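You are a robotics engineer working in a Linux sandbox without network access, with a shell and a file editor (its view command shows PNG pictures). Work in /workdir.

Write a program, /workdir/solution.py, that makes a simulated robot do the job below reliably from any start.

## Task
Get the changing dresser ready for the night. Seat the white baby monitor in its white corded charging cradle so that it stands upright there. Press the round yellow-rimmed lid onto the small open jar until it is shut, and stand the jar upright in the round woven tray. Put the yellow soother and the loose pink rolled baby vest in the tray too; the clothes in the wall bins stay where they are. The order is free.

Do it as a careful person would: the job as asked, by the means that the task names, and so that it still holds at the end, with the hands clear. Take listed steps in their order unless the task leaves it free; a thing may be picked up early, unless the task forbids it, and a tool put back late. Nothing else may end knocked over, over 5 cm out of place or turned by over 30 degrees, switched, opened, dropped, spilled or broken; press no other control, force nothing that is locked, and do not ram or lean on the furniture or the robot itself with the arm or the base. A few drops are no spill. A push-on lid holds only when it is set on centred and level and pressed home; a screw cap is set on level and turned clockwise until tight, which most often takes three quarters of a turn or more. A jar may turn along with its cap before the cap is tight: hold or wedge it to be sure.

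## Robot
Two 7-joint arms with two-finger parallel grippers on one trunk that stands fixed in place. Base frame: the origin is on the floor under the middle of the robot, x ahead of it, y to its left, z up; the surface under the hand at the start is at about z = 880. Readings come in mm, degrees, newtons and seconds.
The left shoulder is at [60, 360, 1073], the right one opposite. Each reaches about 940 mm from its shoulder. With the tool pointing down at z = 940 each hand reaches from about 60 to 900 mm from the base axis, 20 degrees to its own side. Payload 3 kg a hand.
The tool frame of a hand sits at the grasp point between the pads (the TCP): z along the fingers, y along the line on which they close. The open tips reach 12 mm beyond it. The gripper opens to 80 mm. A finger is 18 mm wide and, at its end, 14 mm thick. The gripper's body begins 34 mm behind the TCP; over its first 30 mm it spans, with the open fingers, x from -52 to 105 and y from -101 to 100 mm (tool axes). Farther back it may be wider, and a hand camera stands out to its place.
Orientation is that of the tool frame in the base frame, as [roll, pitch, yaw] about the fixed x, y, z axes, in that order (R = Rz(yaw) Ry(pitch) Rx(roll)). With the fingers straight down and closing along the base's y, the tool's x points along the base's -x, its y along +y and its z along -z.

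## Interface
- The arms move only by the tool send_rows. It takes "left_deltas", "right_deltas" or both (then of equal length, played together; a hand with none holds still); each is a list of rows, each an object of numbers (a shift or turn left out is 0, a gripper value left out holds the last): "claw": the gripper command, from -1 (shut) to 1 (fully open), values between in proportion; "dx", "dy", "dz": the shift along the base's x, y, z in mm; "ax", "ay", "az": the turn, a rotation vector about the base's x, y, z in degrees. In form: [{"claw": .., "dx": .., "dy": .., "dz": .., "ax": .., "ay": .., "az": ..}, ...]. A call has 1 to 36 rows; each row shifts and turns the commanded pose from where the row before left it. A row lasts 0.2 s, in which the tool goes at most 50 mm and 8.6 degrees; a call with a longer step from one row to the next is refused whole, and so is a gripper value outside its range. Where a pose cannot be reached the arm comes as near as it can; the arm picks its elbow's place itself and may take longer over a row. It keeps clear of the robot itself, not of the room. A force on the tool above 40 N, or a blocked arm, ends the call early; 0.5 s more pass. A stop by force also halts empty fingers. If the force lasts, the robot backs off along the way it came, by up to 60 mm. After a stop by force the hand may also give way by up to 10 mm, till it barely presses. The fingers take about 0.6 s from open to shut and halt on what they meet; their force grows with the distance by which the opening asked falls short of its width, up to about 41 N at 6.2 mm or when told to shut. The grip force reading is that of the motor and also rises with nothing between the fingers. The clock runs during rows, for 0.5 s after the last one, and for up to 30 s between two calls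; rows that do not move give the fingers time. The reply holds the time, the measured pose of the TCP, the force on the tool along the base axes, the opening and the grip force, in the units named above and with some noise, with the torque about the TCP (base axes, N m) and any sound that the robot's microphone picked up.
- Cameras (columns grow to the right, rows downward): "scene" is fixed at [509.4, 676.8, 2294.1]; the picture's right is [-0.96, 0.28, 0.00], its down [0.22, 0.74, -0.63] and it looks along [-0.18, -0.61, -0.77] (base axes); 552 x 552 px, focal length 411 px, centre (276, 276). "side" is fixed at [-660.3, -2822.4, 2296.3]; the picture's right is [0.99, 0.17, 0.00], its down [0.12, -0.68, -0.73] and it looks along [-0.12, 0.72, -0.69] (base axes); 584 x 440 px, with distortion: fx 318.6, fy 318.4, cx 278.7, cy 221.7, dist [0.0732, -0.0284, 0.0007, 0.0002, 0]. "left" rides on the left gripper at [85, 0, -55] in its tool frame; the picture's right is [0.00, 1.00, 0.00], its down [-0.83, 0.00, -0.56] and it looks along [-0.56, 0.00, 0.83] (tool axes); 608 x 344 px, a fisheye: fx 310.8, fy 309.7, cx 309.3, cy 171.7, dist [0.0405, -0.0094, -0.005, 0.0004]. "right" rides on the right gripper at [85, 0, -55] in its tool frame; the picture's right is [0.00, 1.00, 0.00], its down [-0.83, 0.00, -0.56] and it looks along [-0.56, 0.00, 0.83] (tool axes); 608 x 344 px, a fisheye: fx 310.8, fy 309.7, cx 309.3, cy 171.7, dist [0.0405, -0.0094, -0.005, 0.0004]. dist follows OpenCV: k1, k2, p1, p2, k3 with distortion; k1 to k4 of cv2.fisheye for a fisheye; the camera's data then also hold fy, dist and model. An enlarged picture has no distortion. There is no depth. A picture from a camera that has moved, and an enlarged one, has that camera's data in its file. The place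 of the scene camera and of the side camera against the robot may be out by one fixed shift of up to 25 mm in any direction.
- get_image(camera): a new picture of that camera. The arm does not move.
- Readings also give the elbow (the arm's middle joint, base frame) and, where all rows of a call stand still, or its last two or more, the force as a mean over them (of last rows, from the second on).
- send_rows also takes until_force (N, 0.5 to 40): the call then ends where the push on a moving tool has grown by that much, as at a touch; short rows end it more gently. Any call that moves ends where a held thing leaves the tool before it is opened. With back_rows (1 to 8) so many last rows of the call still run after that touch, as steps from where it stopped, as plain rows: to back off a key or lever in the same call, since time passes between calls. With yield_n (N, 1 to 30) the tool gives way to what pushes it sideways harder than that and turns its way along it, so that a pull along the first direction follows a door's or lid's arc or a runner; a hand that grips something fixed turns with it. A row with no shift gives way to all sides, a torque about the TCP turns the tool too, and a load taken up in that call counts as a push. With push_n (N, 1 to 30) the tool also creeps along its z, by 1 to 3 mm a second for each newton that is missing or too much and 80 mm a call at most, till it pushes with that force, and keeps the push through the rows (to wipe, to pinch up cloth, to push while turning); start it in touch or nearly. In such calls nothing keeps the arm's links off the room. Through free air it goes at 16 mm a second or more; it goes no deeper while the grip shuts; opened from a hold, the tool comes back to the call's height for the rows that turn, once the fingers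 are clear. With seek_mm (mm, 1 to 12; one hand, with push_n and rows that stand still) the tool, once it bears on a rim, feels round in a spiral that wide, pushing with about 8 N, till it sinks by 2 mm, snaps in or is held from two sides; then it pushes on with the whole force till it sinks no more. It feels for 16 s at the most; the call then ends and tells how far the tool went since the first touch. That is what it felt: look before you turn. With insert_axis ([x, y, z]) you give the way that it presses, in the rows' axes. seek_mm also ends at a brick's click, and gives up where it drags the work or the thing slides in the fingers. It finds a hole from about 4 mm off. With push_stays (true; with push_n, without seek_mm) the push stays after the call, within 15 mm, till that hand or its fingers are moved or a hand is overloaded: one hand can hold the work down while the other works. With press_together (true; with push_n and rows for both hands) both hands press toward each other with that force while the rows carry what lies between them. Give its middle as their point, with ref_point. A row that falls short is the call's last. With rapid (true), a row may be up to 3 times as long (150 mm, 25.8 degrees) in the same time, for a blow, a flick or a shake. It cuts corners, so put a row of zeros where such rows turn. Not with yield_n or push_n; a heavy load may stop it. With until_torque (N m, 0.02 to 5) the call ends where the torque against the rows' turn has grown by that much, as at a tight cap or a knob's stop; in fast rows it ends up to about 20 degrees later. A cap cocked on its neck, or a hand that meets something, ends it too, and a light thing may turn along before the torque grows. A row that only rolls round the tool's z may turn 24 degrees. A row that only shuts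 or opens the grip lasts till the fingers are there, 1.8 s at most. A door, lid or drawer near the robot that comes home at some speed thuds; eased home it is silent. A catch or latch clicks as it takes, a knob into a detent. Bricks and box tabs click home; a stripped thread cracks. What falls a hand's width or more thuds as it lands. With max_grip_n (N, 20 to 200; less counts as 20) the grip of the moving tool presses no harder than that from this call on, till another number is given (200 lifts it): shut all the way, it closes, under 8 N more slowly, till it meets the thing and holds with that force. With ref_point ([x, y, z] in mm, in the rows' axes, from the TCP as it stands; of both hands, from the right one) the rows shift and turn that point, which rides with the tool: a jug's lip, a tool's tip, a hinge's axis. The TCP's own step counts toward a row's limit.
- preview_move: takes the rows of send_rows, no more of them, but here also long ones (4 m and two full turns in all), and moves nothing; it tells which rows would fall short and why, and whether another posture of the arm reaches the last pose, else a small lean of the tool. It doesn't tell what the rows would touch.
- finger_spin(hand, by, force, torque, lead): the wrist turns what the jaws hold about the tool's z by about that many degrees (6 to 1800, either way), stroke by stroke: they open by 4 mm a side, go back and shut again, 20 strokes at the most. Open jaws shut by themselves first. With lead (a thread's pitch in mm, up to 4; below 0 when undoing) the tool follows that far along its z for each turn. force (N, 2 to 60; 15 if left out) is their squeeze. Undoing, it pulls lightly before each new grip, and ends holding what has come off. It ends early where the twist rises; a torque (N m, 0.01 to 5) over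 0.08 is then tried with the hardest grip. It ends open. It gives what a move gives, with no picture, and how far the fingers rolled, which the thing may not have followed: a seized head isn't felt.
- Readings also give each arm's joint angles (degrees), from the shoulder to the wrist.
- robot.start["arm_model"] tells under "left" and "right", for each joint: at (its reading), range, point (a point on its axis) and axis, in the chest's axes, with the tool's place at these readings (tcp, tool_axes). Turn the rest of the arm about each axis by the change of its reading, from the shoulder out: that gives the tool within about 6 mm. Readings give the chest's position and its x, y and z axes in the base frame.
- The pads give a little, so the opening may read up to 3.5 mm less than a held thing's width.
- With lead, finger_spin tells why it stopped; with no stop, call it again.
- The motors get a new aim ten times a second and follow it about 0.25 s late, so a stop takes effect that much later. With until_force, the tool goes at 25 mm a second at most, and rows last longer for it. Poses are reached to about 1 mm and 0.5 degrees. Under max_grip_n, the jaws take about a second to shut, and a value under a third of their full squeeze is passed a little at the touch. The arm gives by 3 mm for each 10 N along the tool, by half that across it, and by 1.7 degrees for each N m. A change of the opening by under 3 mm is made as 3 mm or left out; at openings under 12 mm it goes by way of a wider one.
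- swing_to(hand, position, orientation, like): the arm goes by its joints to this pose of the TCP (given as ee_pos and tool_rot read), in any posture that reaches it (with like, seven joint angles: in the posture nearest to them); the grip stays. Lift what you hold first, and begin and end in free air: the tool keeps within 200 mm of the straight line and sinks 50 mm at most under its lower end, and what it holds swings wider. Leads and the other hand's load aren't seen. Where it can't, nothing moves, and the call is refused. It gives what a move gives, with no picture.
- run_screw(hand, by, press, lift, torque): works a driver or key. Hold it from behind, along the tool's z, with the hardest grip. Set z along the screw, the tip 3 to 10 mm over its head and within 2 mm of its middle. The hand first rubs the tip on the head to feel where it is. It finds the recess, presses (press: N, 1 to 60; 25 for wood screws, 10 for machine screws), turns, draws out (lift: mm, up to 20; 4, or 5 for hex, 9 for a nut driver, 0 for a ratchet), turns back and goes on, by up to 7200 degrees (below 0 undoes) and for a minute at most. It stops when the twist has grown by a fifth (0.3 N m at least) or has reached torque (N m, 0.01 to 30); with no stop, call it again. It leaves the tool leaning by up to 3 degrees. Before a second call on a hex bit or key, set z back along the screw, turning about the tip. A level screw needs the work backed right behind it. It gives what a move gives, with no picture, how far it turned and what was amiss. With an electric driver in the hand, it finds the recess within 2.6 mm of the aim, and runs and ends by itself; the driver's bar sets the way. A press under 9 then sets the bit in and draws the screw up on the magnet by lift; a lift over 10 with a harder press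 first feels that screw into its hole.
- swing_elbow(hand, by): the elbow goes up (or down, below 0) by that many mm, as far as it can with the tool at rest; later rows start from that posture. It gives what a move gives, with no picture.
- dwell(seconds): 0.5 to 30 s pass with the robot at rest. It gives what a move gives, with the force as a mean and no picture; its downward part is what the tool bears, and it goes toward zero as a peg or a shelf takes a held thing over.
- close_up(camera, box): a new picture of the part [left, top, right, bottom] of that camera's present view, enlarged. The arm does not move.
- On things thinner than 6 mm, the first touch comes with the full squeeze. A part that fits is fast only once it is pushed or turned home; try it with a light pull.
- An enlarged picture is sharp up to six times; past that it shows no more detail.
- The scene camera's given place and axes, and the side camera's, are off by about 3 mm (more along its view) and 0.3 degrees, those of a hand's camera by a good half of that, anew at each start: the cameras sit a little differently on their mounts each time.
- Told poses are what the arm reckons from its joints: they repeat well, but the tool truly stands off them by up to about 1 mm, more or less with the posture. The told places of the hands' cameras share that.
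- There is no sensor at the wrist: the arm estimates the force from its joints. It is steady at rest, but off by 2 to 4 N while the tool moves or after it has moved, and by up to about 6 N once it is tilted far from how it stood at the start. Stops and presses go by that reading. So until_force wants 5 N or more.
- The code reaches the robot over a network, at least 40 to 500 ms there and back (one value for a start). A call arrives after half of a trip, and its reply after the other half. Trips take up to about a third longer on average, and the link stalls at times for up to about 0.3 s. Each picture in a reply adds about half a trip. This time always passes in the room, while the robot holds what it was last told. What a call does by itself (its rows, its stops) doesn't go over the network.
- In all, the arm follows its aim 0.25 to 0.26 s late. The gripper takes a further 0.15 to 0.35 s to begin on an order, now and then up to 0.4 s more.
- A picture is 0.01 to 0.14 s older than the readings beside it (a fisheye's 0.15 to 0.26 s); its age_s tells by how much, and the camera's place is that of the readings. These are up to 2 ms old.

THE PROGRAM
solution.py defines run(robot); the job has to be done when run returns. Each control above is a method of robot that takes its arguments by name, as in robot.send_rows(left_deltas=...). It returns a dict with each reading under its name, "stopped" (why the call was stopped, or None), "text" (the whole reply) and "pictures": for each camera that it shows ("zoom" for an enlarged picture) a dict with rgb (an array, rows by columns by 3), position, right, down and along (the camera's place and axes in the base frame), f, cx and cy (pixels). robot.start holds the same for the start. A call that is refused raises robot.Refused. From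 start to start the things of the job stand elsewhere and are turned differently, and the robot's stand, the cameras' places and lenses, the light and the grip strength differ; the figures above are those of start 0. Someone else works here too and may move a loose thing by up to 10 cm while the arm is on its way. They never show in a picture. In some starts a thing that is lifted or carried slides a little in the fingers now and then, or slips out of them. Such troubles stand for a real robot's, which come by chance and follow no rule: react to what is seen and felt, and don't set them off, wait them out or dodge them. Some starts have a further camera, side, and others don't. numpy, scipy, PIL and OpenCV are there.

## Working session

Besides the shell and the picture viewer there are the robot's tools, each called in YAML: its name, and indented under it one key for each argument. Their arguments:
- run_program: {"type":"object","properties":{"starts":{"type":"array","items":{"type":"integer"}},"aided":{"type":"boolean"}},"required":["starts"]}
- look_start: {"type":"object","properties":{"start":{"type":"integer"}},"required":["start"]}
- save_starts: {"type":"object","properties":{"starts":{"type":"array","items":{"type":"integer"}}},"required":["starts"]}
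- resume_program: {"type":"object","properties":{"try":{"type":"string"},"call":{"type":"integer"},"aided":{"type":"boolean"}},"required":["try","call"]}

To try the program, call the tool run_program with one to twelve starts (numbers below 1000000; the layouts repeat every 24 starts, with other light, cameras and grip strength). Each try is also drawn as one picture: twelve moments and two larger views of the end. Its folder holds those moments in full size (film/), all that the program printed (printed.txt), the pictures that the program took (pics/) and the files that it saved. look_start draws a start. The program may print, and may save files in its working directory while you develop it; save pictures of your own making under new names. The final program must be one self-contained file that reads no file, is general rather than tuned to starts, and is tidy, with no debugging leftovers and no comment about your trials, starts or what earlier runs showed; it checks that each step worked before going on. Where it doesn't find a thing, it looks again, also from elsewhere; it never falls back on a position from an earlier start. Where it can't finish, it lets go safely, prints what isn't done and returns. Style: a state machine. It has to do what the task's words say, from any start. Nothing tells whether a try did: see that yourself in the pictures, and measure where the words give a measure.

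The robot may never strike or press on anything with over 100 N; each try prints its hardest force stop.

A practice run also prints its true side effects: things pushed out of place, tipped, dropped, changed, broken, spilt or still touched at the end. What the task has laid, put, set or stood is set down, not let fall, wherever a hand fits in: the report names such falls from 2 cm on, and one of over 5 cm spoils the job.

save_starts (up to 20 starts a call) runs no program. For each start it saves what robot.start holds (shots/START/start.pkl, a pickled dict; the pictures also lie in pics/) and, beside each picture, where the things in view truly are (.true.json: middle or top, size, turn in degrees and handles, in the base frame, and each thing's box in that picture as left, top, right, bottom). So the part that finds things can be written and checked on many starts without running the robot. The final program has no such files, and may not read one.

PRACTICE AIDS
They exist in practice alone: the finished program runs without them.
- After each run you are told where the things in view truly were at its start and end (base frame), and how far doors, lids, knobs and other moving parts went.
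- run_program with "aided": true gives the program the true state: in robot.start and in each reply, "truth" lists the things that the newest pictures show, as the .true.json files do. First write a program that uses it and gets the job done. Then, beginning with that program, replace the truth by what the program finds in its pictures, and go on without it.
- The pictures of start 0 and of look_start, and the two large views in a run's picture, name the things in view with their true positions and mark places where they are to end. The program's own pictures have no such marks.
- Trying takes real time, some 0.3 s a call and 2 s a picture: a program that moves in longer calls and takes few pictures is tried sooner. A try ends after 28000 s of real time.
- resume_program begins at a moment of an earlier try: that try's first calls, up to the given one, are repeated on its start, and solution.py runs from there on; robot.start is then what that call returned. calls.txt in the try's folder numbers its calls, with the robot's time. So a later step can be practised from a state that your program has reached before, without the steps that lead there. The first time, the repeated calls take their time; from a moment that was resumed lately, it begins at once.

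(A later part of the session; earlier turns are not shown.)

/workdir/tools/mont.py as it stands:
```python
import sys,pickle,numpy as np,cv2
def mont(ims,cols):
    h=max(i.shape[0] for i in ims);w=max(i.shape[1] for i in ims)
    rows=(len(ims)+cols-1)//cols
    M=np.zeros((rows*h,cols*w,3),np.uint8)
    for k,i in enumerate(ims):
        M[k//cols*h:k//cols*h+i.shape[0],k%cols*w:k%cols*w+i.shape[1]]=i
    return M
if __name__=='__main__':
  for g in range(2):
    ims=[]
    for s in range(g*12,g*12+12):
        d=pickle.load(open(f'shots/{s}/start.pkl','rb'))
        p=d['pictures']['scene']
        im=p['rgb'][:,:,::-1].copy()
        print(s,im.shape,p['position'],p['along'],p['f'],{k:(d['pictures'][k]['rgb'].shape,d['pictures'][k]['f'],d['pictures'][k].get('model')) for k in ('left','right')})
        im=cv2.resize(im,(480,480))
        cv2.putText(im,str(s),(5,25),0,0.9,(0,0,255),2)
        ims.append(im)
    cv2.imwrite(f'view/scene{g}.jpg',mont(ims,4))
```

```bash
cd /workdir; cat src/g_plan.py
```

```text
# --------------------------------------------------------------------------------- planning

HOVER = 70.0        # from here the open hand goes in to grip
LIFT = 15.0         # a thing is lifted by this much, and lowered from as high
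ALIKE = (20, 20, 20, 40, 12)    # stances that differ by less would fail in the same way
# Where a thing is to go: spots under it and their costs, its yaws there and their costs (None for any),
# what bears it, and how it is turned against that.
Goal = namedtuple("Goal", "spots costs headings support turn", defaults=(None, None, 0))
Option = namedtuple("Option", "cost stance joints")
Move = namedtuple("Move", "cost name hand grip pick place goal")


def opening_for(width):
    return min(OPEN, width + 34)


def balls_for(opening, load=None):
    balls = hand_balls(opening)
    if load is None:
        return balls
    points = apply(load.pose, KINDS[load.name].skin)
    return np.vstack([balls, np.c_[points, np.zeros(len(points))]])


def load_of(name, pose, stance, width):
    """What a hand at this stance holds once it has gripped the thing at this pose."""
    down = -UP if KINDS[name].upright else -pose[2, :3]
    return Load(name, inverse(tool_pose(stance)) @ pose, down, width)


class Planner:
    """Finds grips, places and ways that the arms reach and that keep clear of everything."""

    def __init__(self, scene, hands):
        self.scene, self.hands = scene, hands

    def spare(self, hand, points, radii, without):
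        """Room to spare around balls of this arm, from the room, the things and the other arm."""
        other_arm = [spare_from(solid, points * (1, hand.outward, 1), radii) for solid in PARKED_ARM]
        return np.min([self.scene.clearance(points, radii, without), *other_arm], axis=0)

    def hand_spare(self, hand, stances, balls, without, floor):
        """Room to spare around the hand at each stance; the fingertips may come close to the floor."""
        points = apply(tool_pose(stances), balls[:, :3])
        body = (points[..., 2] - balls[:, 3])[..., (balls[:, 2] < -30) & (balls[:, 3] + np.abs(balls[:, 0]) > 15)]
        spare = np.minimum(self.spare(hand, points, balls[:, 3], without), 2 * (body.min(axis=-1) - floor - 5))
        return np.where(points[..., 2].min(axis=-1) > floor - 1, spare, -20.0)

    def arm_spare(self, hand, joints, without):
        return self.spare(hand, *hand.arm.balls(joints), without)

    def best(self, hand, start, stances, costs, balls, without, floor, bound=np.inf):
        """The cheapest of the stances that can be gone into, from above and along the fingers, or None."""
        away = stances[:, :3] - hand.arm.points[0]
        twist = wrapped(stances[:, 3] - np.degrees(np.arctan2(away[:, 1], away[:, 0])))
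        costs = (costs + 0.8 * (twist / 180) ** 2 + 0.3 * np.abs(stances[:, 3] - start.stance[3]) / 180
                 + 0.3 * np.abs(stances[:, 4]) / 45 + np.linalg.norm(away, axis=1) / 1000
                 + ramp(hand.outward * stances[:, 1], 0, -300)
                 + 2.5 * sum((np.abs(stances - failed) < ALIKE).all(axis=1) for failed in hand.failures))
        wrists = backed(stances, 207)[:, :3] - hand.arm.points[0]
        least = -4 if hand.load else 0      # a plan that is under way isn't dropped for a hair's breadth
        order = [i for i in np.argsort(costs) if np.linalg.norm(wrists[i]) < 800 and abs(stances[i, 4]) < 60]
        best = None
        for first in range(0, len(order), 40):
            batch = np.array([i for i in order[first:first + 40] if costs[i] < bound])
            if not len(batch):
                break
            ends = stances[batch]
            column = np.stack([ends, raised(ends, LIFT), backed(ends, HOVER / 2), backed(ends, HOVER)], axis=1)
            spare = self.hand_spare(hand, column, balls, without, floor).min(axis=1)
            batch, ends, spare = batch[spare > least], ends[spare > least], spare[spare > least]
            if not len(batch):
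                continue
            above, reached = hand.arm.follow(start.joints, start.stance, backed(ends, HOVER))
            joints, arrived = hand.arm.follow(above, backed(ends, HOVER), ends, steps=2)
            spare = np.min([spare, self.arm_spare(hand, above, without), self.arm_spare(hand, joints, without)], axis=0)
            total = costs[batch] + hand.arm.strain(joints) + 3 * ramp(spare, 22, 0) ** 2
            total[~(reached & arrived & (spare > least))] = np.inf
            if total.min() < bound:
                bound = total.min()
                best = Option(bound, ends[total.argmin()], joints[total.argmin()])
        return best

    def beside(self, name):
        """The things that a grip on this one needn't keep clear of: itself and what carries it."""
        floor = KINDS[name].lowest(self.scene.poses[name])
        return (name, "jar") if name == "lid" and floor > TABLE + 40 else (name,)

    def picks(self, name):
        """The best stance for each hand, grip and tilt."""
        pose, found = self.scene.poses[name], []
        floor = KINDS[name].lowest(pose)
        for hand, grip in itertools.product(self.hands, KINDS[name].grips):
            balls = balls_for(opening_for(grip.width))
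            for tilt in grip.tilts:
                tools = pose @ tool_pose([(*grip.point, yaw, tilt) for yaw in grip.yaws])
                level = [tool for tool in tools if abs(tool[2, 1]) < 0.05]
                stances = np.array([stance_of(tool, near) for tool in level for near in (-180, 180)]).reshape(-1, 5)
                stances = stances[np.abs(stances[:, 3]) < 235]
                pick = self.best(hand, hand, stances, grip.cost, balls, self.beside(name), floor)
                if pick:
                    found.append((hand, grip, pick))
        return sorted(found, key=lambda entry: entry[2].cost)

    def stances_at(self, load, spots, yaws):
        """Stances, by spot and yaw of the hand, that bring the load to rest on these spots."""
        kind, down = KINDS[load.name], load.pose[:3, :3] @ load.down
        tools = tool_pose([(0, 0, 0, yaw, np.degrees(np.arctan2(down[0], down[2]))) for yaw in yaws])
        stances = np.array([stance_of(tool, yaw) for tool, yaw in zip(tools, yaws)])
        stances[:, :2] = -apply(tools @ load.pose, kind.middle)[:, :2]
        stances[:, 2] = -kind.lowest(tools[0] @ load.pose)
        return stances + (np.asarray(spots) @ np.eye(3, 5))[:, None]

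    def place(self, hand, start, load, goal, bound=np.inf):
        if goal.headings is None:
            yaws = start.stance[3] + np.arange(-360, 361, 20)
            turn_costs = np.zeros(len(yaws))
        else:
            own = heading(tool_pose(self.stances_at(load, [(0, 0, 0)], [0])[0, 0]) @ load.pose)
            yaws = np.add.outer(wrapped(np.array(list(goal.headings)) - own), (-360, 0, 360)).ravel()
            turn_costs = np.repeat(list(goal.headings.values()), 3)
        keep = np.abs(yaws) < 235
        stances = self.stances_at(load, goal.spots, yaws[keep]).reshape(-1, 5)
        costs = np.add.outer(goal.costs, turn_costs[keep]).ravel()
        balls = balls_for(opening_for(load.width), load)
        return self.best(hand, start, stances, costs, balls, (load.name, goal.support), goal.spots[0][2], bound)

    def move(self, name, goal, picks=None):
        """The cheapest way to bring a thing to its goal in one grip, or None."""
        best = None
        for hand, grip, pick in self.picks(name) if picks is None else picks:
            load = load_of(name, self.scene.poses[name], pick.stance, grip.width)
            place = self.place(hand, pick, load, goal, best.cost - pick.cost if best else np.inf)
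            if place:
                best = Move(pick.cost + place.cost, name, hand, grip, pick.stance, place.stance, goal)
        return best

    def can_put_down(self, hand):
        """Whether the load, lowered as it is, would stand on the open top."""
        load = hand.load
        kind, pose = KINDS[load.name], hand.pose @ load.pose
        lowered, middle = raised(hand.stance, TABLE - kind.lowest(pose)), apply(pose, kind.middle)
        balls = balls_for(opening_for(load.width), load)
        return (angle_between(pose[:3, :3] @ load.down, -UP) < 10 and self.scene.on_top(middle, 50)
                and self.scene.floor_at(load.name, middle) == TABLE
                and self.hand_spare(hand, lowered[None], balls, (load.name,), TABLE)[0] > 0)

    def after(self, move):
        """A planner for the scene as it will be after a move."""
        scene = copy.copy(self.scene)
        pose = tool_pose(move.place) @ inverse(tool_pose(move.pick)) @ scene.poses[move.name]
        scene.poses = {**scene.poses, move.name: pose}
        return Planner(scene, self.hands)

    def route(self, hand, end):
        """Stances that lead to `end` clear of everything, low with a load and high without; or None."""
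        start, load, room = hand.stance, hand.load, self.scene.room
        if room is None:
            return [end]
        without = (load.name,) if load else ()
        balls = balls_for(hand.opening if load else OPEN, load)
        hang = start[2] - apply(hand.pose, balls[:, :3])[:, 2].min()
        length = np.linalg.norm((end - start)[:2] + 1e-3)
        far = length > 60 or abs(end[3] - start[3]) > 30
        heights = (0, 42, 58, 76, 110, 150, 190, 230) if load else (0, 60, 120, 190, 240, 300)[3 * far:]
        along = np.r_[(end - start)[:2] + 1e-3, 0, 0, 0] / length
        across, inward = np.r_[-along[1], along[0], 0, 0, 0], np.r_[room[:3, 0], 0, 0]
        short_of = [np.r_[end[:2], start[2], end[3:]] - by * along for by in (90, 130, 190, 260) if by < length - 20]

        def drawn_out(stance):
            return stance - max(apply(inverse(room), stance[:3])[0] + 270, 0) * inward

        ways = []
        for height in heights:
            a, b = (raised(stance, max(TABLE + height + hang - stance[2], 0)) for stance in (start, end))
            ways += [[a, b], [b], [a], [a, drawn_out(a), drawn_out(b), b], [drawn_out(start), drawn_out(b), b],
                     [a, np.r_[a[:3], b[3:]], b], [a, np.r_[b[:3], a[3:]], b]]
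            ways += [[a, (a + b) / 2 + aside * across, b] for aside in (-160, -80, 80, 160)]
            if load:
                ways += [[low, np.r_[low[:2], max(low[2], b[2]), low[3:]], b] for low in short_of]
                ways += [[a, b - by * inward] for by in (40, 80)] + [[a, drawn_out(a), drawn_out(b), b - 60 * inward]]
        rated = {}
        for way in ways:
            way = [start] + [b for a, b in zip([start] + way, way) if np.abs(b - a).max() > 1 < np.abs(b - end).max()]
            stances = np.vstack([start] + sampled(way + [end], 15, 5))
            height = stances[:, 2].mean() - hang - TABLE
            if load is None or all(self.scene.on_top(stance[:3], 10) for stance in way[1:]):
                cost = 15 * len(stances) + 25 * len(way) + (6 * height if load else 0)
                rated[np.round(way).tobytes()] = cost, way + [end], stances
        need = min(12, *self.hand_spare(hand, np.array([start, end]), balls, without, TABLE - 3)) - 1
        usable = []
        for cost, way, stances in sorted(rated.values(), key=lambda entry: entry[0]):
            if usable and cost > min(entry[0] for entry in usable):
                break
            lack = need - self.hand_spare(hand, stances, balls, without, TABLE - 3).min()
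            if lack < max(need, 0) + 3:
                usable.append((cost + 150 * max(lack, 0) + self.arm_penalty(hand, way, without), way[1:]))
        for cost, way in sorted(usable, key=lambda entry: entry[0])[:5]:
            if np.isfinite(cost) and hand.can_follow(way):
                return way
        return None

    def arm_penalty(self, hand, way, without):
        """Infinite if the arm would touch something on this way, high if it would come off badly."""
        joints, penalty = hand.joints, 0.0
        least = min(self.arm_spare(hand, joints[None], without)[0], 0) - 4
        for start, leg in zip(way, sampled(way, 30, 10)):
            postures, reached = hand.arm.follow(joints, start, leg)
            if self.arm_spare(hand, postures, without).min() < least:
                return np.inf
            joints, penalty = postures[-1], penalty + 2000 * (not reached.all())
        return penalty + 600 * (abs(joints[2]) > max(MOST_TWIST, abs(hand.joints[2]) + 20))
```

```bash
cd /workdir; cat src/h_job.py
```

```text
# ---------------------------------------------------------------------------- the state machine

class State(Enum):
    SURVEY = auto()
    CHOOSE = auto()
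    APPROACH = auto()
    GRASP = auto()
    HAND_OVER = auto()
    CARRY = auto()
    SET_DOWN = auto()
    PRESS = auto()
    RELEASE = auto()
    RECOVER = auto()
    FINISH = auto()
    DONE = auto()


# Where the hands look from, as (hand, stance in the cradle's frame); the first two see it all as a rule.
VIEWS = [(0, (-370, -30, 340, 0, -8)), (1, (-370, -430, 340, 0, -8)),
         (1, (-240, -380, 290, 0, -12)), (1, (-290, -560, 280, -40, -10)), (1, (-290, -260, 280, 60, -10)),
         (0, (-330, -20, 300, 0, 12)), (0, (-240, -90, 290, 0, -12)), (0, (-290, 40, 280, -70, -10)),
         (0, (-400, -160, 240, 20, 0))]
BETWEEN_HANDS = (500, 0)
FACING = np.array([400.0, 70.0, 1180.0, -90.0, 90.0])       # the left hand as it points at the right one
MOST_TRIES = 7
MOST_SLIDE = 14.0       # a thing that has slid farther in the fingers is put down and gripped anew
BASES = {"monitor": "cradle", "lid": "jar"}     # all else goes in the tray
TO_DO = {"monitor": "the monitor isn't seated in its cradle", "lid": "the lid isn't on the jar",
         "vest": "the vest isn't in the tray", "soother": "the soother isn't in the tray",
         "shut jar": "the shut jar isn't standing in the tray"}


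class Job:
    """Each state is a method that does its step, checks it and names the next state."""

    def __init__(self, robot):
        self.robot = robot
        self.hands = [Hand(robot, side) for side in HANDS]
        self.scene = Scene()
        self.planner = Planner(self.scene, self.hands)
        self.hand = self.hands[0]
        self.move = None
        self.place = None
        self.tries = Counter()

    def run(self):
        for hand in self.hands:
            self.look(hand, self.robot.start["pictures"].get(hand.side))
        state = State.SURVEY
        while state is not State.DONE:
            try:
                state = getattr(self, state.name.lower())()
            except (Setback, self.robot.Refused) as setback:
                print(f"{state.name}: {setback}")
                self.tries["setbacks"] += 1
                state = State.RECOVER if self.tries["setbacks"] < 5 * MOST_TRIES else State.FINISH

    # What all states share

    def look(self, hand, data=None):
        """Take a picture and bring the scene, and the pose of what the hand holds, up to date."""
        picture, covered = hand.picture(data)
        name = hand.load.name if hand.load else None
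        if name:
            squeezing = hand.pose @ np.diag([1, min((hand.opening + 2.5) / hand.load.width, 1), 1, 1])
            pose = self.scene.track_held(picture, covered, name, squeezing, hand.load.pose)
            hand.load = hand.load._replace(pose=pose)
            pose = self.scene.poses[name] = hand.pose @ pose
            covered |= picture.mask_of([apply(pose, part.points) for part in KINDS[name].parts], grow=4)
        self.scene.observe(picture, covered, name)
        hand.wood = picture.wood

    def sees(self, hand, name):
        self.scene.unseen.add(name)
        self.look(hand)
        return name not in self.scene.unseen

    def give_up_grip(self, reason):
        self.hand.failures.append(self.move.pick)
        raise Setback(reason)

    def travel(self, hand, stance, opening=None):
        way = self.planner.route(hand, stance)
        if way is None:
            raise Setback("there is no clear way")
        hand.move(*way, opening=opening)
        hand.settle(stance, 3)

    def park(self, hand):
        if not hand.parked:
            self.travel(hand, PARKING * (1, hand.outward, 1, 1, 1), OPEN)
            hand.parked = True

    def use(self, hand):
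        for other in self.hands:
            if other is not hand:
                self.park(other)
        self.hand = hand

    def view(self, index, local):
        hand, stance = self.hands[index], np.array(local, float)
        if self.scene.room is None:
            stance[:3] = min(stance[0] + 720, 400), stance[1] + 200, stance[2] + TABLE
        else:
            stance[:3] = apply(self.scene.room, stance[:3])
            stance[3] += heading(self.scene.room)
        self.use(hand)
        self.travel(hand, stance, OPEN)
        self.look(hand)
        if local[0] < -350:
            hand.ease()

    def let_go(self, hand):
        """Lower what the hand may still hold till it touches, open, and draw back."""
        load = hand.load
        if load:
            self.scene.lost.add(load.name)
        if load and hand.holds():
            hand.move(raised(hand.stance, TABLE - 2 * LIFT - hand.underside), step=2.5, touch=7)
        hand.open(max(hand.opening, opening_for(self.move.grip.width)) if self.move else OPEN)
        if hand.stance[2] < TABLE + 150:
            hand.move(backed(hand.stance, HOVER / 2), step=10)

    def is_loose(self):
        """Whether the load has slid far in the fingers, or isn't seen where it should be."""
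        load = self.hand.load
        slide = np.linalg.norm(inverse(load.pose)[:3, 3] - self.move.grip.point)
        return slide > MOST_SLIDE or load.name in self.scene.unseen and self.tries[load.name] < 4

    def landmarks(self, goal):
        """Points that a plan to carry rests on: of the load in the hand, and of what is to bear it."""
        points = apply(self.hand.load.pose, KINDS[self.hand.load.name].skin)
        return np.vstack([points, self.scene.middle(goal.support)]) if goal.support else points

    def is_done(self, name):
        scene = self.scene
        if name == "lid":
            return "shut jar" in scene.names
        base = BASES.get(name, "tray")
        if name not in scene.names or {name, base} & scene.lost or scene.has_fallen(name):
            return False
        x, y, _ = scene.local(base, scene.middle(name))
        return abs(x - SEAT[0]) < 18 and abs(y) < 18 if name == "monitor" else np.hypot(x, y) < TRAY_INNER - 22

    def pending(self):
        """What is still to do, in order: the monitor first, unless it would then be in the way."""
        names = [name for name in TO_DO if not self.is_done(name)]
        loose = set(self.scene.names) - self.scene.lost - {"cradle", "tray", "monitor"}
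        if "cradle" in self.scene.poses and any(np.hypot(*self.scene.local("cradle", self.scene.middle(name))[:2]) < 200
                                                for name in loose):
            names.sort(key=lambda name: name == "monitor")
        return names

    def goal_of(self, name, scene, turn=0):
        if name == "monitor":
            cradle = scene.poses["cradle"]
            return Goal([apply(cradle, SEAT)], [0], {heading(cradle) + turn: 0}, "cradle", turn)
        if name == "lid":
            return Goal([scene.poses["jar"][:3, 3] + LID_HOME * UP], [0], None, "jar")
        spots = np.vstack([lathe([(radius, TRAY_FLOOR)], sides=sides) for radius, sides in ((0, 1), (40, 8), (78, 16))])
        keep_front_for_jar = name != "shut jar" and not self.is_done("shut jar")
        costs = 2 * keep_front_for_jar * ramp(np.linalg.norm(spots[:, :2] + 78 * scene.room[:2, 0], axis=1), 100, 60)
        return Goal(spots + scene.poses["tray"][:3, 3], costs)

    def free_spots(self, name, near=BETWEEN_HANDS, most_turn=180):
        """Goals on the open top of the dresser, the roomy and near ones first."""
        spots = apply(self.scene.room, list(itertools.product(range(-350, -130, 50), range(-420, 41, 55), [0])))
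        crowding = ramp(self.scene.clearance(spots[:, None] + 20 * UP, without=(name,)), 100, 40)
        costs = np.linalg.norm(spots[:, :2] - near, axis=1) / 250 + 2 * crowding
        turns = {heading(self.scene.room) + turn: abs(turn) / 60 for turn in range(-most_turn, most_turn + 1, 15)}
        return [Goal([spots[i]], [0], turns if name == "monitor" else None) for i in np.argsort(costs)
                if self.scene.floor_at(name, spots[i]) == TABLE and crowding[i] < 1]

    def staged(self, mover, name):
        """A move that puts `mover` somewhere from where the job on `name` can be done."""
        picks = self.planner.picks(mover)
        moves = filter(None, (self.planner.move(mover, goal, picks) for goal in self.free_spots(mover, most_turn=90)))
        for move in sorted(itertools.islice(moves, 6), key=lambda move: move.cost):
            later = self.planner.after(move)
            if later.move(name, self.goal_of(name, later.scene)):
                return move
        return None

    def righting(self, name):
        """A move that stands a fallen thing up on the open top, or picks up the upturned lid."""
        picks = self.planner.picks(name)
        if name == "lid":
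            moves = (Move(pick.cost, name, hand, grip, pick.stance, pick.stance, None) for hand, grip, pick in picks)
        else:
            moves = (self.planner.move(name, goal, picks) for goal in self.free_spots(name))
        return next(filter(None, moves), None)

    # The states

    def survey(self):
        """Look over the dresser, from further places too while something is missing."""
        first = self.hands.index(self.hand)
        views = sorted(VIEWS[:2], key=lambda view: view[0] != first) + VIEWS[2:]
        for index, local in views:
            try:
                self.view(index, local)
            except Setback as setback:
                print(f"SURVEY: {setback}")
                continue
            if not self.scene.lost | self.scene.unseen:
                break
        self.scene.lost |= self.scene.unseen
        return State.CHOOSE

    def choose(self):
        """Pick the next move: stand up what has fallen, go straight to a goal, or by way of a free spot."""
        if not self.pending():
            return State.FINISH
        known = [name for name in self.scene.names if name not in self.scene.lost and self.scene.room is not None]
        fallen = [name for name in known if self.scene.has_fallen(name)]
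        names = [name for name in self.pending() if self.tries[name] < MOST_TRIES
                 and {name, BASES.get(name, "tray")} <= set(known) - set(fallen)]
        righting = (self.righting(name) for name in fallen if self.tries[name] < MOST_TRIES)
        direct = (self.planner.move(name, self.goal_of(name, self.scene)) for name in names)
        staged = (self.staged(mover, name) for name in names for mover in (["jar", "lid"] if name == "lid" else [name]))
        turned_round = (self.planner.move(name, self.goal_of(name, self.scene, 180))
                        for name in names if name == "monitor")
        self.move = next(filter(None, itertools.chain(righting, direct, staged, turned_round)), None)
        if self.move is None:
            self.tries["surveys"] += 1
            return State.SURVEY if self.tries["surveys"] < 3 else State.FINISH
        self.tries[self.move.name] += 1
        self.tries["put backs"] = 0
        self.place = self.move.place
        return State.APPROACH

    def approach(self):
        """Go in to the thing in short steps, and follow it as each picture shows it."""
        name, hand, stance = self.move.name, self.move.hand, self.move.pick
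        relative = inverse(self.scene.poses[name]) @ tool_pose(stance)
        self.use(hand)
        try:
            self.travel(hand, backed(stance, HOVER), opening_for(self.move.grip.width))
        except Setback as setback:
            self.give_up_grip(setback)
        for distance in (HOVER / 2, 0, None):
            if not self.sees(hand, name) and distance is not None:
                self.scene.lost.add(name)
                self.give_up_grip(f"the {name} isn't where it was")
            before, stance = stance, stance_of(self.scene.poses[name] @ relative, stance[3])
            if np.abs(stance - before).max() > 12:
                raise Setback(f"the {name} has moved")
            if distance is not None and not hand.move(backed(stance, distance), step=5, touch=8):
                self.give_up_grip(f"the fingers met something on the way to the {name}")
        hand.settle(stance, 2)
        return State.GRASP

    def grasp(self):
        """Grip, lift a little, and see how the thing sits in the fingers."""
        name, hand, width = self.move.name, self.hand, self.move.grip.width
        pose = self.scene.poses[name]
        hand.shut(KINDS[name].squeeze)
        if not width - 3 * KINDS[name].rough ** 2 < hand.opening < width + 5:
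            self.give_up_grip(f"the fingers closed to {hand.opening:.0f} mm on the {name}")
        load = load_of(name, pose, hand.stance, width)
        centring = self.move.grip.point @ load.pose[1, :3] + load.pose[1, 3]
        hand.load = load._replace(pose=shifted(load.pose, (0, -centring, 0)))
        hand.move(raised(hand.stance, LIFT), step=10)
        self.look(hand)
        return State.CARRY if self.move.goal else State.HAND_OVER

    def hand_over(self):
        """Hold the upturned lid out to the other hand, which takes it by its top, crosswise."""
        giver, taker = sorted(self.hands, key=lambda hand: hand is not self.hand)
        for hand in (giver, taker):
            self.travel(hand, FACING * (1, hand.outward, 1, hand.outward, 1))
        gap = apply(giver.pose @ giver.load.pose, LID_GRIP.point) - taker.pose[:3, 3]
        start, quarter = taker.pose[:3, 3], np.array([0, 90 * np.sign(taker.joints[6] * taker.outward), 0])
        taker.glide(gap / 2, quarter)
        try:
            taker.glide(gap / 2)
            taker.shut(KINDS["lid"].squeeze)
            if abs(taker.opening - LID_GRIP.width) < 4:
                giver.open(OPEN)
                taker.load = load_of("lid", np.eye(4), (*LID_GRIP.point, 0, 0), LID_GRIP.width)
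                self.hand, self.move = taker, self.move._replace(hand=taker, grip=LID_GRIP)
            else:
                taker.open(OPEN)
        finally:
            taker.glide(start - taker.pose[:3, 3])
            taker.glide(turn=-quarter)
        self.use(self.hand)
        self.travel(self.hand, np.array([400, 100 * self.hand.outward, TABLE + 200, 0, 0]))
        return State.RECOVER

    def carry(self):
        """Bring the load over its place, low and leg by leg, and plan anew where a look shows a change."""
        hand, name = self.hand, self.hand.load.name
        for _ in range(10):
            goal = self.move.goal
            if self.is_loose():
                if name in self.scene.unseen:
                    hand.failures.append(self.move.pick)
                if self.planner.can_put_down(hand):
                    self.let_go(hand)
                    return State.SURVEY
                if goal.support and name in self.scene.unseen:
                    raise Setback(f"the {name} isn't seen in the fingers as it was gripped")
            if hand.underside < TABLE + LIFT / 2:
                hand.move(raised(hand.stance, TABLE + LIFT - hand.underside), step=5)
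                self.look(hand)
            if goal.spots[0][2] > TABLE:
                goal = self.goal_of(name, self.scene, goal.turn)
            aside = np.linalg.norm((goal.spots - self.place[:3])[:, :2], axis=1)
            place = self.planner.place(hand, hand, hand.load, goal._replace(costs=goal.costs + aside / 150))
            if place is None or goal.support in self.scene.lost:
                raise Setback(f"the {name} can't be brought to its place")
            self.place, above = place.stance, raised(place.stance, 2 * LIFT if goal.support == "jar" else LIFT)
            if np.abs(above - hand.stance).max() < 4:
                return State.PRESS if goal.support == "jar" else State.SET_DOWN
            planned, way = self.landmarks(goal), self.planner.route(hand, above)
            if way is None:
                hand.failures.append(self.place)
                continue
            for stance in np.vstack(sampled([hand.stance] + way, KINDS[name].leg, 60)):
                hand.move(stance, step=20)
                self.look(hand)
                if np.abs(self.landmarks(goal) - planned).max() > 6 or goal.support in self.scene.lost:
                    break
        raise Setback(f"the {name} doesn't get over its place")

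    def set_down(self):
        """Lower the load till it touches, and make sure that it is its place that it touches."""
        hand, floor = self.hand, self.move.goal.spots[0][2]
        for force in (6, 9):
            if hand.move(raised(self.place, -2 * LIFT), step=2.5, touch=force) or hand.underside < floor + 9:
                return State.RELEASE
        self.look(hand)
        if hand.underside < floor + 9 or floor == TABLE:
            return State.RELEASE
        hand.move(raised(hand.stance, LIFT), step=10)
        hanging = shifted(hand.pose @ hand.load.pose, (floor + LIFT - hand.underside) * UP)
        hand.load = hand.load._replace(pose=inverse(hand.pose) @ hanging)
        raise Setback(f"the {hand.load.name} met something above its place")

    def press(self):
        """Set the lid on, feel for the middle if it stands on the rim, and press till it snaps home."""
        hand, rim = self.hand, self.scene.poses["jar"][2, 3] + LID_ON_RIM
        hand.snapped = False
        self.tries["presses"] += 1
        if hand.move(raised(self.place, 16), step=10, touch=8):
            hand.settle(raised(self.place, 16), 1)
        if not hand.move(raised(self.place, -6), step=1.5, touch=8):
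            self.look(hand)
            if not hand.snapped and (hand.underside > rim or self.tries["presses"] % 2 == 0):
                hand.send([{"dz": 0}] * 5, push_n=30, seek_mm=5)
            for force in (18, 26, 34):
                if not hand.snapped and (hand.underside < rim or self.tries["presses"] > 1):
                    hand.move(raised(hand.stance, -20), step=1.5, touch=force)
        if hand.snapped:
            self.scene.join()
            return State.RELEASE
        hand.move(raised(hand.stance, LIFT), step=5)
        if self.tries["presses"] % 3 == 0:
            raise Setback("the lid doesn't go home")
        return State.CARRY

    def release(self):
        """Let go, draw back and see where the thing stands."""
        hand, load = self.hand, self.hand.load
        if load.name in self.scene.names:
            self.scene.put(load.name, hand.pose @ load.pose, load.down)
        hand.open(opening_for(load.width))
        hand.move(backed(hand.stance, HOVER), step=15)
        self.look(hand)
        if not self.pending():
            self.scene.unseen |= set(self.scene.names) - {"cradle"}
        return State.SURVEY

    def recover(self):
        """Put down what is still held, or draw the open hand back and look."""
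        hand = self.hand
        self.tries["put backs"] += 1
        if hand.load and hand.holds() and self.tries["put backs"] < 4:
            near = hand.stance[:2] if self.is_loose() else BETWEEN_HANDS
            for goal in self.free_spots(hand.load.name, near)[self.tries["put backs"] - 1:]:
                if self.planner.place(hand, hand, hand.load, goal):
                    self.move = self.move._replace(goal=goal)
                    return State.CARRY
        self.let_go(hand)
        return State.SURVEY

    def finish(self):
        """Take the hands clear and tell what is left."""
        for hand in self.hands:
            try:
                if hand.load:
                    self.let_go(hand)
                self.park(hand)
            except (Setback, self.robot.Refused) as setback:
                print(f"FINISH: {setback}")
        for name in self.pending():
            print("Not done:", TO_DO[name])
        return State.DONE


def run(robot):
    Job(robot).run()
```

```bash
cd /workdir; cat tools/dev.py tools/drop.py tools/build.sh; cat runs/012_start67/trace.txt | cut -c1-250 | head -80
```

```text
# ---- development logging
import pickle, time, traceback
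np.set_printoptions(suppress=True, linewidth=200)
LOG = []
import builtins
_TR = open("trace.txt", "w", buffering=1)
def trace(*a): builtins.print(*a, file=_TR)
def print(*a): trace("!!", *a); builtins.print(*a)
TRUTH = {}
NAMES = {"monitor": "baby monitor", "cradle": "monitor cradle", "jar": "clay mask jar", "shut jar": "clay mask jar", "lid": "lid",
         "soother": "soother", "vest": "rolled baby vest", "tray": "seagrass tray"}
def _f(a, d=1): return "[" + " ".join(f"{x:.{d}f}" for x in np.ravel(a)) + "]"
class Tap:
    def __init__(s, r):
        s._r = r; s.start = r.start; s.Refused = r.Refused; s.n = 0; s.truth = r.start.get("truth", []); s.pic = None
    def __getattr__(s, k):
        f = getattr(s._r, k)
        def call(**kw):
            s.n += 1
            try: r = f(**kw)
            except s.Refused as e:
                trace(f"  #{s.n} {k} REFUSED {e}"); raise
            if k == "get_image": s.truth = r.get("truth", []); s.pic = r["pictures"]
            elif k == "preview_move":
                if "fall short" in r["text"]: trace(f"  #{s.n} preview:", r["text"][:300])
            elif "t" in r:
                h = kw.get("hand") or ("left" if "left_deltas" in kw else "right")
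                st = stance_of(frame(r[h + "_ee_pos"], *r[h + "_tool_rot"][::-1]))
                heard = [l for l in r["text"].splitlines() if "heard" in l or "first touch" in l]
                trace(f"  #{s.n} t{r['t']:.0f} {k[:9]} {h[0]} n{len(kw.get(h + '_deltas', []))} uf{kw.get('until_force', '-')} {_f(st)} w{r[h + '_gripper_width']} g{r[h + '_finger_force']} F{_f(r[h + '_force'], 0)} J{_f(r[h + '_joint angles'], 0)}",
                      (r["stopped"] or "")[:140].replace("the force on the tool changed by as much as was asked", "TOUCH").split(";")[0], *heard)
            return r
        return call
_fit = fit
FITS = []
def fit(picture, kind, pose, blind, *a, **k):
    s = _fit(picture, kind, pose, blind, *a, **k); FITS.append((kind, s)); return s
class Dev(Job):
    def look(self, hand, data=None):
        before = copy.deepcopy(self.scene); load = hand.load; wood = hand.wood; FITS.clear()
        super().look(hand, data)
        sc = self.scene; out = ""
        T = {t["name"]: t for t in self.robot.truth if t.get("centre", [0, 0, 2000])[2] < 1130}
        for n in sc.names:
            fs = [s for k, s in FITS if k is KINDS[n]]
            held = hand.load is not None and hand.load.name == n
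            if not fs and not (n in sc.lost): continue
            out += f" | {'*' * held}{n[:6]}"
            if fs: s = max(fs, key=lambda s: s.score); out += f" s{s.score:.2f}v{s.seen:.1f}"
            if n in sc.lost and not held: out += " LOST"; continue
            if n not in before.poses or np.linalg.norm(sc.middle(n) - before.middle(n)) > 8 and not held: out += f" @{_f(sc.middle(n), 0)}y{heading(sc.poses[n]):.0f}"
            if sc.poses[n][2, 2] < 0.995: out += f" tilt{angle_between(sc.poses[n][:3, 2], UP):.0f}"
            if NAMES[n] in T:
                t = T[NAMES[n]]; c = apply(sc.poses[n], (KINDS[n].points.min(0) + KINDS[n].points.max(0)) / 2)
                out += f" e{_f((c - t['centre'])[:3 if held else 2])}" + (f"T{t['tilt']}" if t.get("tilt", 0) else "")
            if held: out += f" in{_f(hand.load.pose[:3, 3])}"
        trace(f"  #{self.robot.n} look {hand.side[0]}{out}")
        LOG.append(dict(n=self.robot.n, side=hand.side, scene=before, after=copy.deepcopy(sc), load=load, load_after=hand.load, wood=wood, reading={k: v for k, v in hand.reading.items() if k.startswith(hand.side)},
                        error=hand.camera_error, truth=self.robot.truth, data={k: v for k, v in (data or self.robot.pic[hand.side]).items() if k != "rgb"}))
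def _wrap(name):
    def state(self):
        trace(name.upper()); t = time.process_time(); r = getattr(Job, name)(self); m = self.move
        if name == "choose" and r is State.APPROACH:
            trace(f"  MOVE {m.name} {m.hand.side} cost {m.cost:.1f} w{m.grip.width} {_f(m.pick, 0)} -> {_f(m.place, 0)} {'STAGE' * int(m.goal.spots[0][2] == TABLE)} cpu{time.process_time() - t:.1f}")
        return r
    setattr(Dev, name, state)
for _s in State:
    if _s is not State.DONE: _wrap(_s.name.lower())
def _plain(x):
    if isinstance(x, Scene): return dict(x.__dict__)
    if isinstance(x, tuple): return tuple(x)
    return x
def run(robot):
    job = Dev(Tap(robot))
    try: job.run()
    except Exception: print(traceback.format_exc())
    trace("camera errors", [None if h.camera_error is None else _f(h.camera_error) for h in job.hands]); print("tries", {k: v for k, v in job.tries.items() if v > 1}, "pics", len(LOG), "cpu", round(time.process_time()))
    pickle.dump([{k: _plain(v) for k, v in e.items()} for e in LOG], open("log.pkl", "wb"))

# ---- practice only: let one thing fall on purpose, then stop once it is done
import os
START = int(os.getcwd().split("start")[-1]) if "start" in os.getcwd() else 0
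CASES = [("monitor", 25, 40, 0), ("monitor", 25, -40, 0), ("monitor", 25, 0, 25), ("monitor", 25, 0, -25),
         ("lid", 30, -100, 0), ("lid", 30, -100, 0), ("shut jar", 30, -65, 0), ("shut jar", 30, -65, 0),
         ("soother", 40, -80, 0), ("soother", 50, 0, 80), ("jar", 30, -65, 0), ("vest", 50, 0, 60)]
WHAT, HIGH, TILT, ROLL = CASES[START % 12]
if WHAT == "lid": TILT = -125; HIGH = 70
_carry, _pending, _choose = Dev.carry, Job.pending, Dev.choose
def carry(self):
    hand = self.hand
    if hand.load.name == WHAT and not self.tries["dropped"]:
        self.tries["dropped"] = 1
        spot = self.free_spots(WHAT)[0].spots[0]; st = hand.stance.copy(); st[2] += 130; hand.move(st); st[:2] = spot[:2]
        if WHAT != "monitor": st[3] = 90 * hand.outward
        hand.move(st)
        st[4] += TILT; hand.move(st)
        P = hand.pose; hand.glide(turn=ROLL * np.cross(P[:3, 1], UP))
        low = min(hand.underside - HIGH / 2, (apply(hand.pose, HAND_BALLS[:, :3])[:, 2] - HAND_BALLS[:, 3]).min() - 12)
        hand.glide((0, 0, TABLE - low)); hand.open(OPEN); hand.glide((0, 0, 130)); hand.glide(turn=-ROLL * np.cross(P[:3, 1], UP))
        st = hand.stance; st[4] = 0; hand.move(st)
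        self.scene.lost.add(WHAT); print("dropped", WHAT)
        return State.SURVEY
    return _carry(self)
def pending(self):
    keep = {"shut jar": ("lid", "shut jar"), "jar": ("lid",)}.get(WHAT, (WHAT,))
    return [n for n in _pending(self) if n in keep]
def choose(self):
    if WHAT == "jar" and not self.tries["dropped"]:
        self.move = self.staged("jar", "lid"); self.place = self.move.place; return State.APPROACH
    return _choose(self)
Dev.carry, Dev.pending, Dev.choose = carry, pending, choose
#!/bin/bash
cd /workdir; cat src/[a-y]_*.py > core.py
if [ "$1" = final ]; then cp core.py solution.py; elif [ -n "$1" ]; then cat core.py "$@" > solution.py; fi
  #0 look l | cradle s0.94v0.9 @[741 202 896]y-2 | tray s0.60v0.9 @[705 -321 904]y-0 e[-1.7 -1.8] | monito s0.11v1.0 LOST | jar s0.90v1.0 @[533 6 904]y-0 e[-0.5 -0.2] | lid s0.02v0.8 LOST | soothe s0.12v0.9 LOST | vest LOST
  #0 look r | cradle s0.97v1.0 | tray s0.91v1.0 e[-0.6 0.8] | monito s0.03v0.3 LOST | jar s0.86v1.0 e[-0.5 -0.2] | lid s0.59v0.5 @[395 152 885]y-0 e[0.4 2.1] | soothe LOST | vest LOST
SURVEY
  #2 t4 send_rows r n10 uf- [249.5 -470.2 1229.3 0.0 -0.0] w79.9 g0.3 F[-1 1 2] J[-4 -64 -12 142 -11 101 -12] 
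  #4 t6 send_rows l n6 uf- [369.5 183.6 1219.9 -1.7 -8.1] w79.9 g0.1 F[1 1 -1] J[24 -32 3 126 5 93 24] 
  #5 look l | cradle s0.93v1.0 | tray s0.61v0.8 e[-0.6 0.8] | monito s0.83v1.0 @[360 76 936]y85 e[-2.2 1.3] | jar s0.91v1.0 e[-0.5 -0.2] | lid s0.85v1.0 e[-2.5 1.5] | soothe s0.83v1.0 @[356 -32 882]y71 e[-4.0 4.1] | vest s0.80v1.0 @[383 -339 902]y156
CHOOSE
SURVEY
  #7 t10 send_rows l n3 uf- [364.9 183.2 1220.3 -1.7 -8.1] w79.9 g0.1 F[1 1 -1] J[24 -32 3 127 5 93 24] 
  #8 look l | cradle s0.88v1.0 | tray s0.61v0.7 e[-0.6 0.8] | monito s0.85v1.0 e[-0.4 0.9] | jar s0.90v1.0 e[-0.5 -0.2] | lid s0.88v1.0 e[-0.6 1.2] | soothe s0.80v1.0 e[-2.1 3.9] | vest s0.86v1.0 e[-8.1 9.5]
CHOOSE
SURVEY
  #10 t13 send_rows l n3 uf- [369.3 181.6 1220.3 -1.7 -8.1] w79.9 g0.1 F[0 1 -0] J[24 -31 3 126 5 93 24] 
  #11 look l | cradle s0.91v1.0 | tray s0.62v0.8 e[-0.6 0.8] | monito s0.87v1.0 e[-0.7 1.1] | jar s0.92v1.0 e[-0.5 -0.2] | lid s0.87v1.0 e[-0.7 1.0] | soothe s0.82v1.0 e[-2.2 3.6] | vest s0.83v1.0 e[-8.0 8.7]
CHOOSE
FINISH
  #13 t17 send_rows l n9 uf- [249.9 470.2 1229.3 0.0 0.1] w79.9 g0.1 F[0 0 -1] J[13 -68 -20 141 -19 104 0] 
!! Not done: the lid isn't on the jar
!! Not done: the shut jar isn't standing in the tray
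camera errors ['[-0.6 -0.7 1.2]', '[-0.8 1.2 -2.5]']
!! tries {'surveys': 3} pics 5 cpu 8
```

```bash
cd /workdir; cat tools/fake.py | head -220; cat tools/fk.sh tools/rp.py
```

```text
"""kinematic-only fake robot with perfect perception, to exercise planner + state machine"""
import sys,time,pickle; sys.path[:0]=['/workdir','/workdir/tools']
import core; from core import *
from tv import true_poses
class Fake:
    class Refused(Exception): pass
    def __init__(s,start):
        s.start=pickle.load(open(f'/workdir/shots/{start%24}/start.pkl','rb')); s.st=dict(s.start); s.t=0; s.calls=0; s.pics=0
        s.world=true_poses(start); s.held={}
        chest=frame(s.start['chest position']); s.arms={h:Arm(s.start['arm_model'][h],chest) for h in HANDS}
    def pose(s,h): return frame(s.st[h+'_ee_pos'],*s.st[h+'_tool_rot'][::-1])
    def preview_move(s,**k): return {'text':'every row is in reach'}
    def swing_elbow(s,hand,by):
        pass
        s.st=dict(s.st); a=stance_of(frame(s.start[hand+'_ee_pos'],*s.start[hand+'_tool_rot'][::-1])); s.t+=2
        s.st[hand+'_joint angles']=s.arms[hand].follow(s.arms[hand].rest,a,stance_of(s.pose(hand))[None])[0][0]; return s.st
    def swing_to(s,hand,**k): print('     SWING'); return s.swing_elbow(hand,0)
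    def send_rows(s,left_deltas=None,right_deltas=None,until_force=None,**k):
        h='left' if left_deltas else 'right'; rows=left_deltas or right_deltas; st=s.st=dict(s.st); st['stopped']=None; st['text']=''; s.calls+=1; s.t+=0.7
        assert len(rows)<=36
        for r in rows:
            P=s.pose(h); d=np.array([r.get(a,0) for a in('dx','dy','dz')]); w=np.array([r.get(a,0) for a in('ax','ay','az')])
            assert np.linalg.norm(d)<=50 and np.linalg.norm(w)<=8.6,r
            s.t+=max(0.2,np.linalg.norm(d)/25 if until_force else 0)
            Q=shifted(turned(P,w,P[:3,3]),d)
            if h in s.held:
                n,X=s.held[h]; W=Q@X; mid=apply(W,KINDS[n].middle); sc=Scene(); sc.poses=s.world; fl=sc.floor_at(n,mid)
                if n=='lid' and fl>900: fl-=2 if until_force!=26 else 4
                if until_force and KINDS[n].lowest(W)<fl:
                    st['stopped']='force'; Q=shifted(Q,(fl-KINDS[n].lowest(W))*UP)
                    if until_force==26: st['text']='snap'
                s.world[n]=Q@X
                if st['text']=='snap': s.world['shut jar']=s.world.pop('jar'); s.world.pop('lid'); s.held.pop(h)
            a=stance_of(P); j,ok=s.arms[h].follow(np.array(st[h+'_joint angles']),a,stance_of(Q,a[3])[None],steps=1)
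            if not ok[0] and getattr(s,'un',0)!=s.calls: s.un=s.calls; print('   UNREACHED',h,stance_of(Q).round(),j.round())
            st[h+'_joint angles']=j[0]; st[h+'_ee_pos']=Q[:3,3]; st[h+'_tool_rot']=Rotation.from_matrix(Q[:3,:3]).as_euler('xyz',degrees=True)
            if 'claw' in r:
                w=(r['claw']+1)*40; st[h+'_finger_force']=0
                if w==0:
                    n=s.job.move.name; s.held[h]=(n,inverse(Q)@s.world[n]); w=s.job.move.grip.width; st[h+'_finger_force']=20
                else: s.held.pop(h,None)
                st[h+'_gripper_width']=w
            if st['stopped']: break
        return st
class J(Job):
    def look(s,hand,data=None):
        sc=s.scene; s.robot.pics+=1
        for n in sc.names: sc.poses[n]=s.robot.world[n]
        sc.lost=set(); sc.unseen=set()
    def choose(s):
        t=time.time(); r=super().choose(); m=s.move
        if r is State.APPROACH: print(f'  {m.name:9s}{m.hand.side:6s} cost {m.cost:.1f} w{m.grip.width}',m.pick.round().astype(int),'->',m.place.round().astype(int),'STAGE' if m.goal.spots[0][2]==TABLE else '',f'{time.time()-t:.1f}s',m.hand.joints.round().astype(int))
        return r
_route=Planner.route
def route(s,hand,end):
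    w=_route(s,hand,end)
    if w is None:
        b=balls_for(hand.opening if hand.load else OPEN,hand.load); w_=(hand.load.name,) if hand.load else ()
        print('   noroute',hand.side,hand.stance.round(),end.round(),s.hand_spare(hand,np.array([hand.stance,end]),b,w_,877).round())
    return w
Planner.route=route
if __name__=='__main__':
  for s in map(int,sys.argv[1:]):
    t=time.time(); r=Fake(s); j=r.job=J(r); print('start',s); j.run(); print(f'  sim {r.t:.0f}s calls {r.calls} pics {r.pics} cpu {time.time()-t:.0f}',flush=True)
#!/bin/bash
cd /workdir/tools; export OMP_NUM_THREADS=1
timeout 560 python3 fake.py 0 2 4 6 8 10 12 14 16 18 20 22 > /tmp/f1.txt 2>&1 &
timeout 560 python3 fake.py 1 3 5 7 9 11 13 15 17 19 21 23 > /tmp/f2.txt 2>&1; wait
cat /tmp/f1.txt /tmp/f2.txt | grep -v "cost [0-6]\.[0-9] .*\]  [0-9]" | sed 's/[0-9.]*s \[.*//' | cut -c1-110 | tr '\n' '~' | sed 's/~  sim/ sim/g' | tr '~' '\n' | grep -v "^start [0-9]* sim"
"""replay helpers: rp.py RUN n1 n2 ... [-z name] draws the looks with the fitted poses"""
import sys,glob,pickle,os; sys.path[:0]=['/workdir','/workdir/tools']
from core import *
from mont import mont
NAMES = {"monitor": "baby monitor", "cradle": "monitor cradle", "jar": "clay mask jar", "shut jar": "clay mask jar", "lid": "lid",
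         "soother": "soother", "vest": "rolled baby vest", "tray": "seagrass tray"}
def rundir(r):
    a,_,b=str(r).partition('.'); return glob.glob(f'/workdir/runs/{int(a):03d}_start{b or "*"}')[0]
def scene_of(d):
    s=Scene(); s.__dict__.update(copy.deepcopy(d)); return s
def looks(r):
    d=rundir(r); L=pickle.load(open(d+'/log.pkl','rb'))
    fs=[f for f in sorted(glob.glob(d+'/pics/*.png'),key=lambda f:int(os.path.basename(f).split('_')[0])) if f.endswith(('left.png','right.png'))]
    assert len(fs)==len(L),(len(fs),len(L))
    for e,f in zip(L,fs):
        e['file']=f; h=e['side']; e['run']=r
        e['pose']=frame(e['reading'][h+'_ee_pos'],*e['reading'][h+'_tool_rot'][::-1]); e['opening']=e['reading'][h+'_gripper_width']
        e['T']={t['name']:t for t in e['truth']}
        for k in('load','load_after'): e[k]=Load(*e[k]) if e[k] else None
    return L
def picture(e,correct=True):
    p=Picture(dict(e['data'],rgb=cv2.imread(e['file'])[:,:,::-1].copy()),e['wood'])
    if correct and e['error'] is not None: p.position=p.position-e['pose'][:3,:3]@e['error']
    cov=p.mask_of([apply(e['pose'],block(np.minimum(a,b),np.maximum(a,b))) for a,b in finger_boxes(e['opening'])],grow=2)
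    return p,cov
def overlay(p,poses,k=1,box=None,colour=(255,0,0),im=None):
    if im is None: im=cv2.resize(p.rgb[:,:,::-1].copy(),None,fx=k,fy=k,interpolation=cv2.INTER_CUBIC)
    for n,P in poses.items():
        for part in KINDS[n].parts_shown(P,p.position):
            pts=apply(P,part.points)
            if ((pts-p.position)@p.axes[2]).max()>0:
                cv2.polylines(im,[np.clip(((p.project(p.outline(pts))+.5)*k-.5)*8,-1e5,1e5).astype(np.int32)],True,colour,1,cv2.LINE_AA,3)
    return im
def crop(im,p,pt,k,w=600,h=460):
    c=(p.project(pt)*k).astype(int); x=int(np.clip(c[0]-w//2,0,im.shape[1]-w)); y=int(np.clip(c[1]-h//2,0,im.shape[0]-h)); return im[y:y+h,x:x+w]
if __name__=='__main__':
    a=sys.argv[1:]; z=None; k=1
    if '-z' in a: i=a.index('-z'); z=a[i+1]; k=float(a[i+2]); a=a[:i]
    L={e['n']:e for e in looks(a[0])}; ims=[]
    for n in a[1:]:
        e=L[int(n)]; p,cov=picture(e); sc=scene_of(e['after'])
        held=e['load_after'].name if e['load_after'] else None
        im=overlay(p,{n:P for n,P in sc.poses.items() if n not in sc.lost or n==held},k)
        im=overlay(p,{n:P for n,P in sc.poses.items() if n in sc.lost and n!=held},k,colour=(0,0,255),im=im)
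        if z: im=crop(im,p,sc.middle(z),k).copy()
        cv2.putText(im,str(n),(4,14),0,0.5,(0,0,255),1); ims.append(im)
    cv2.imwrite('/workdir/view/a.jpg',mont(ims,min(3,len(ims)) if len(ims)!=4 else 2),[1,92])
```

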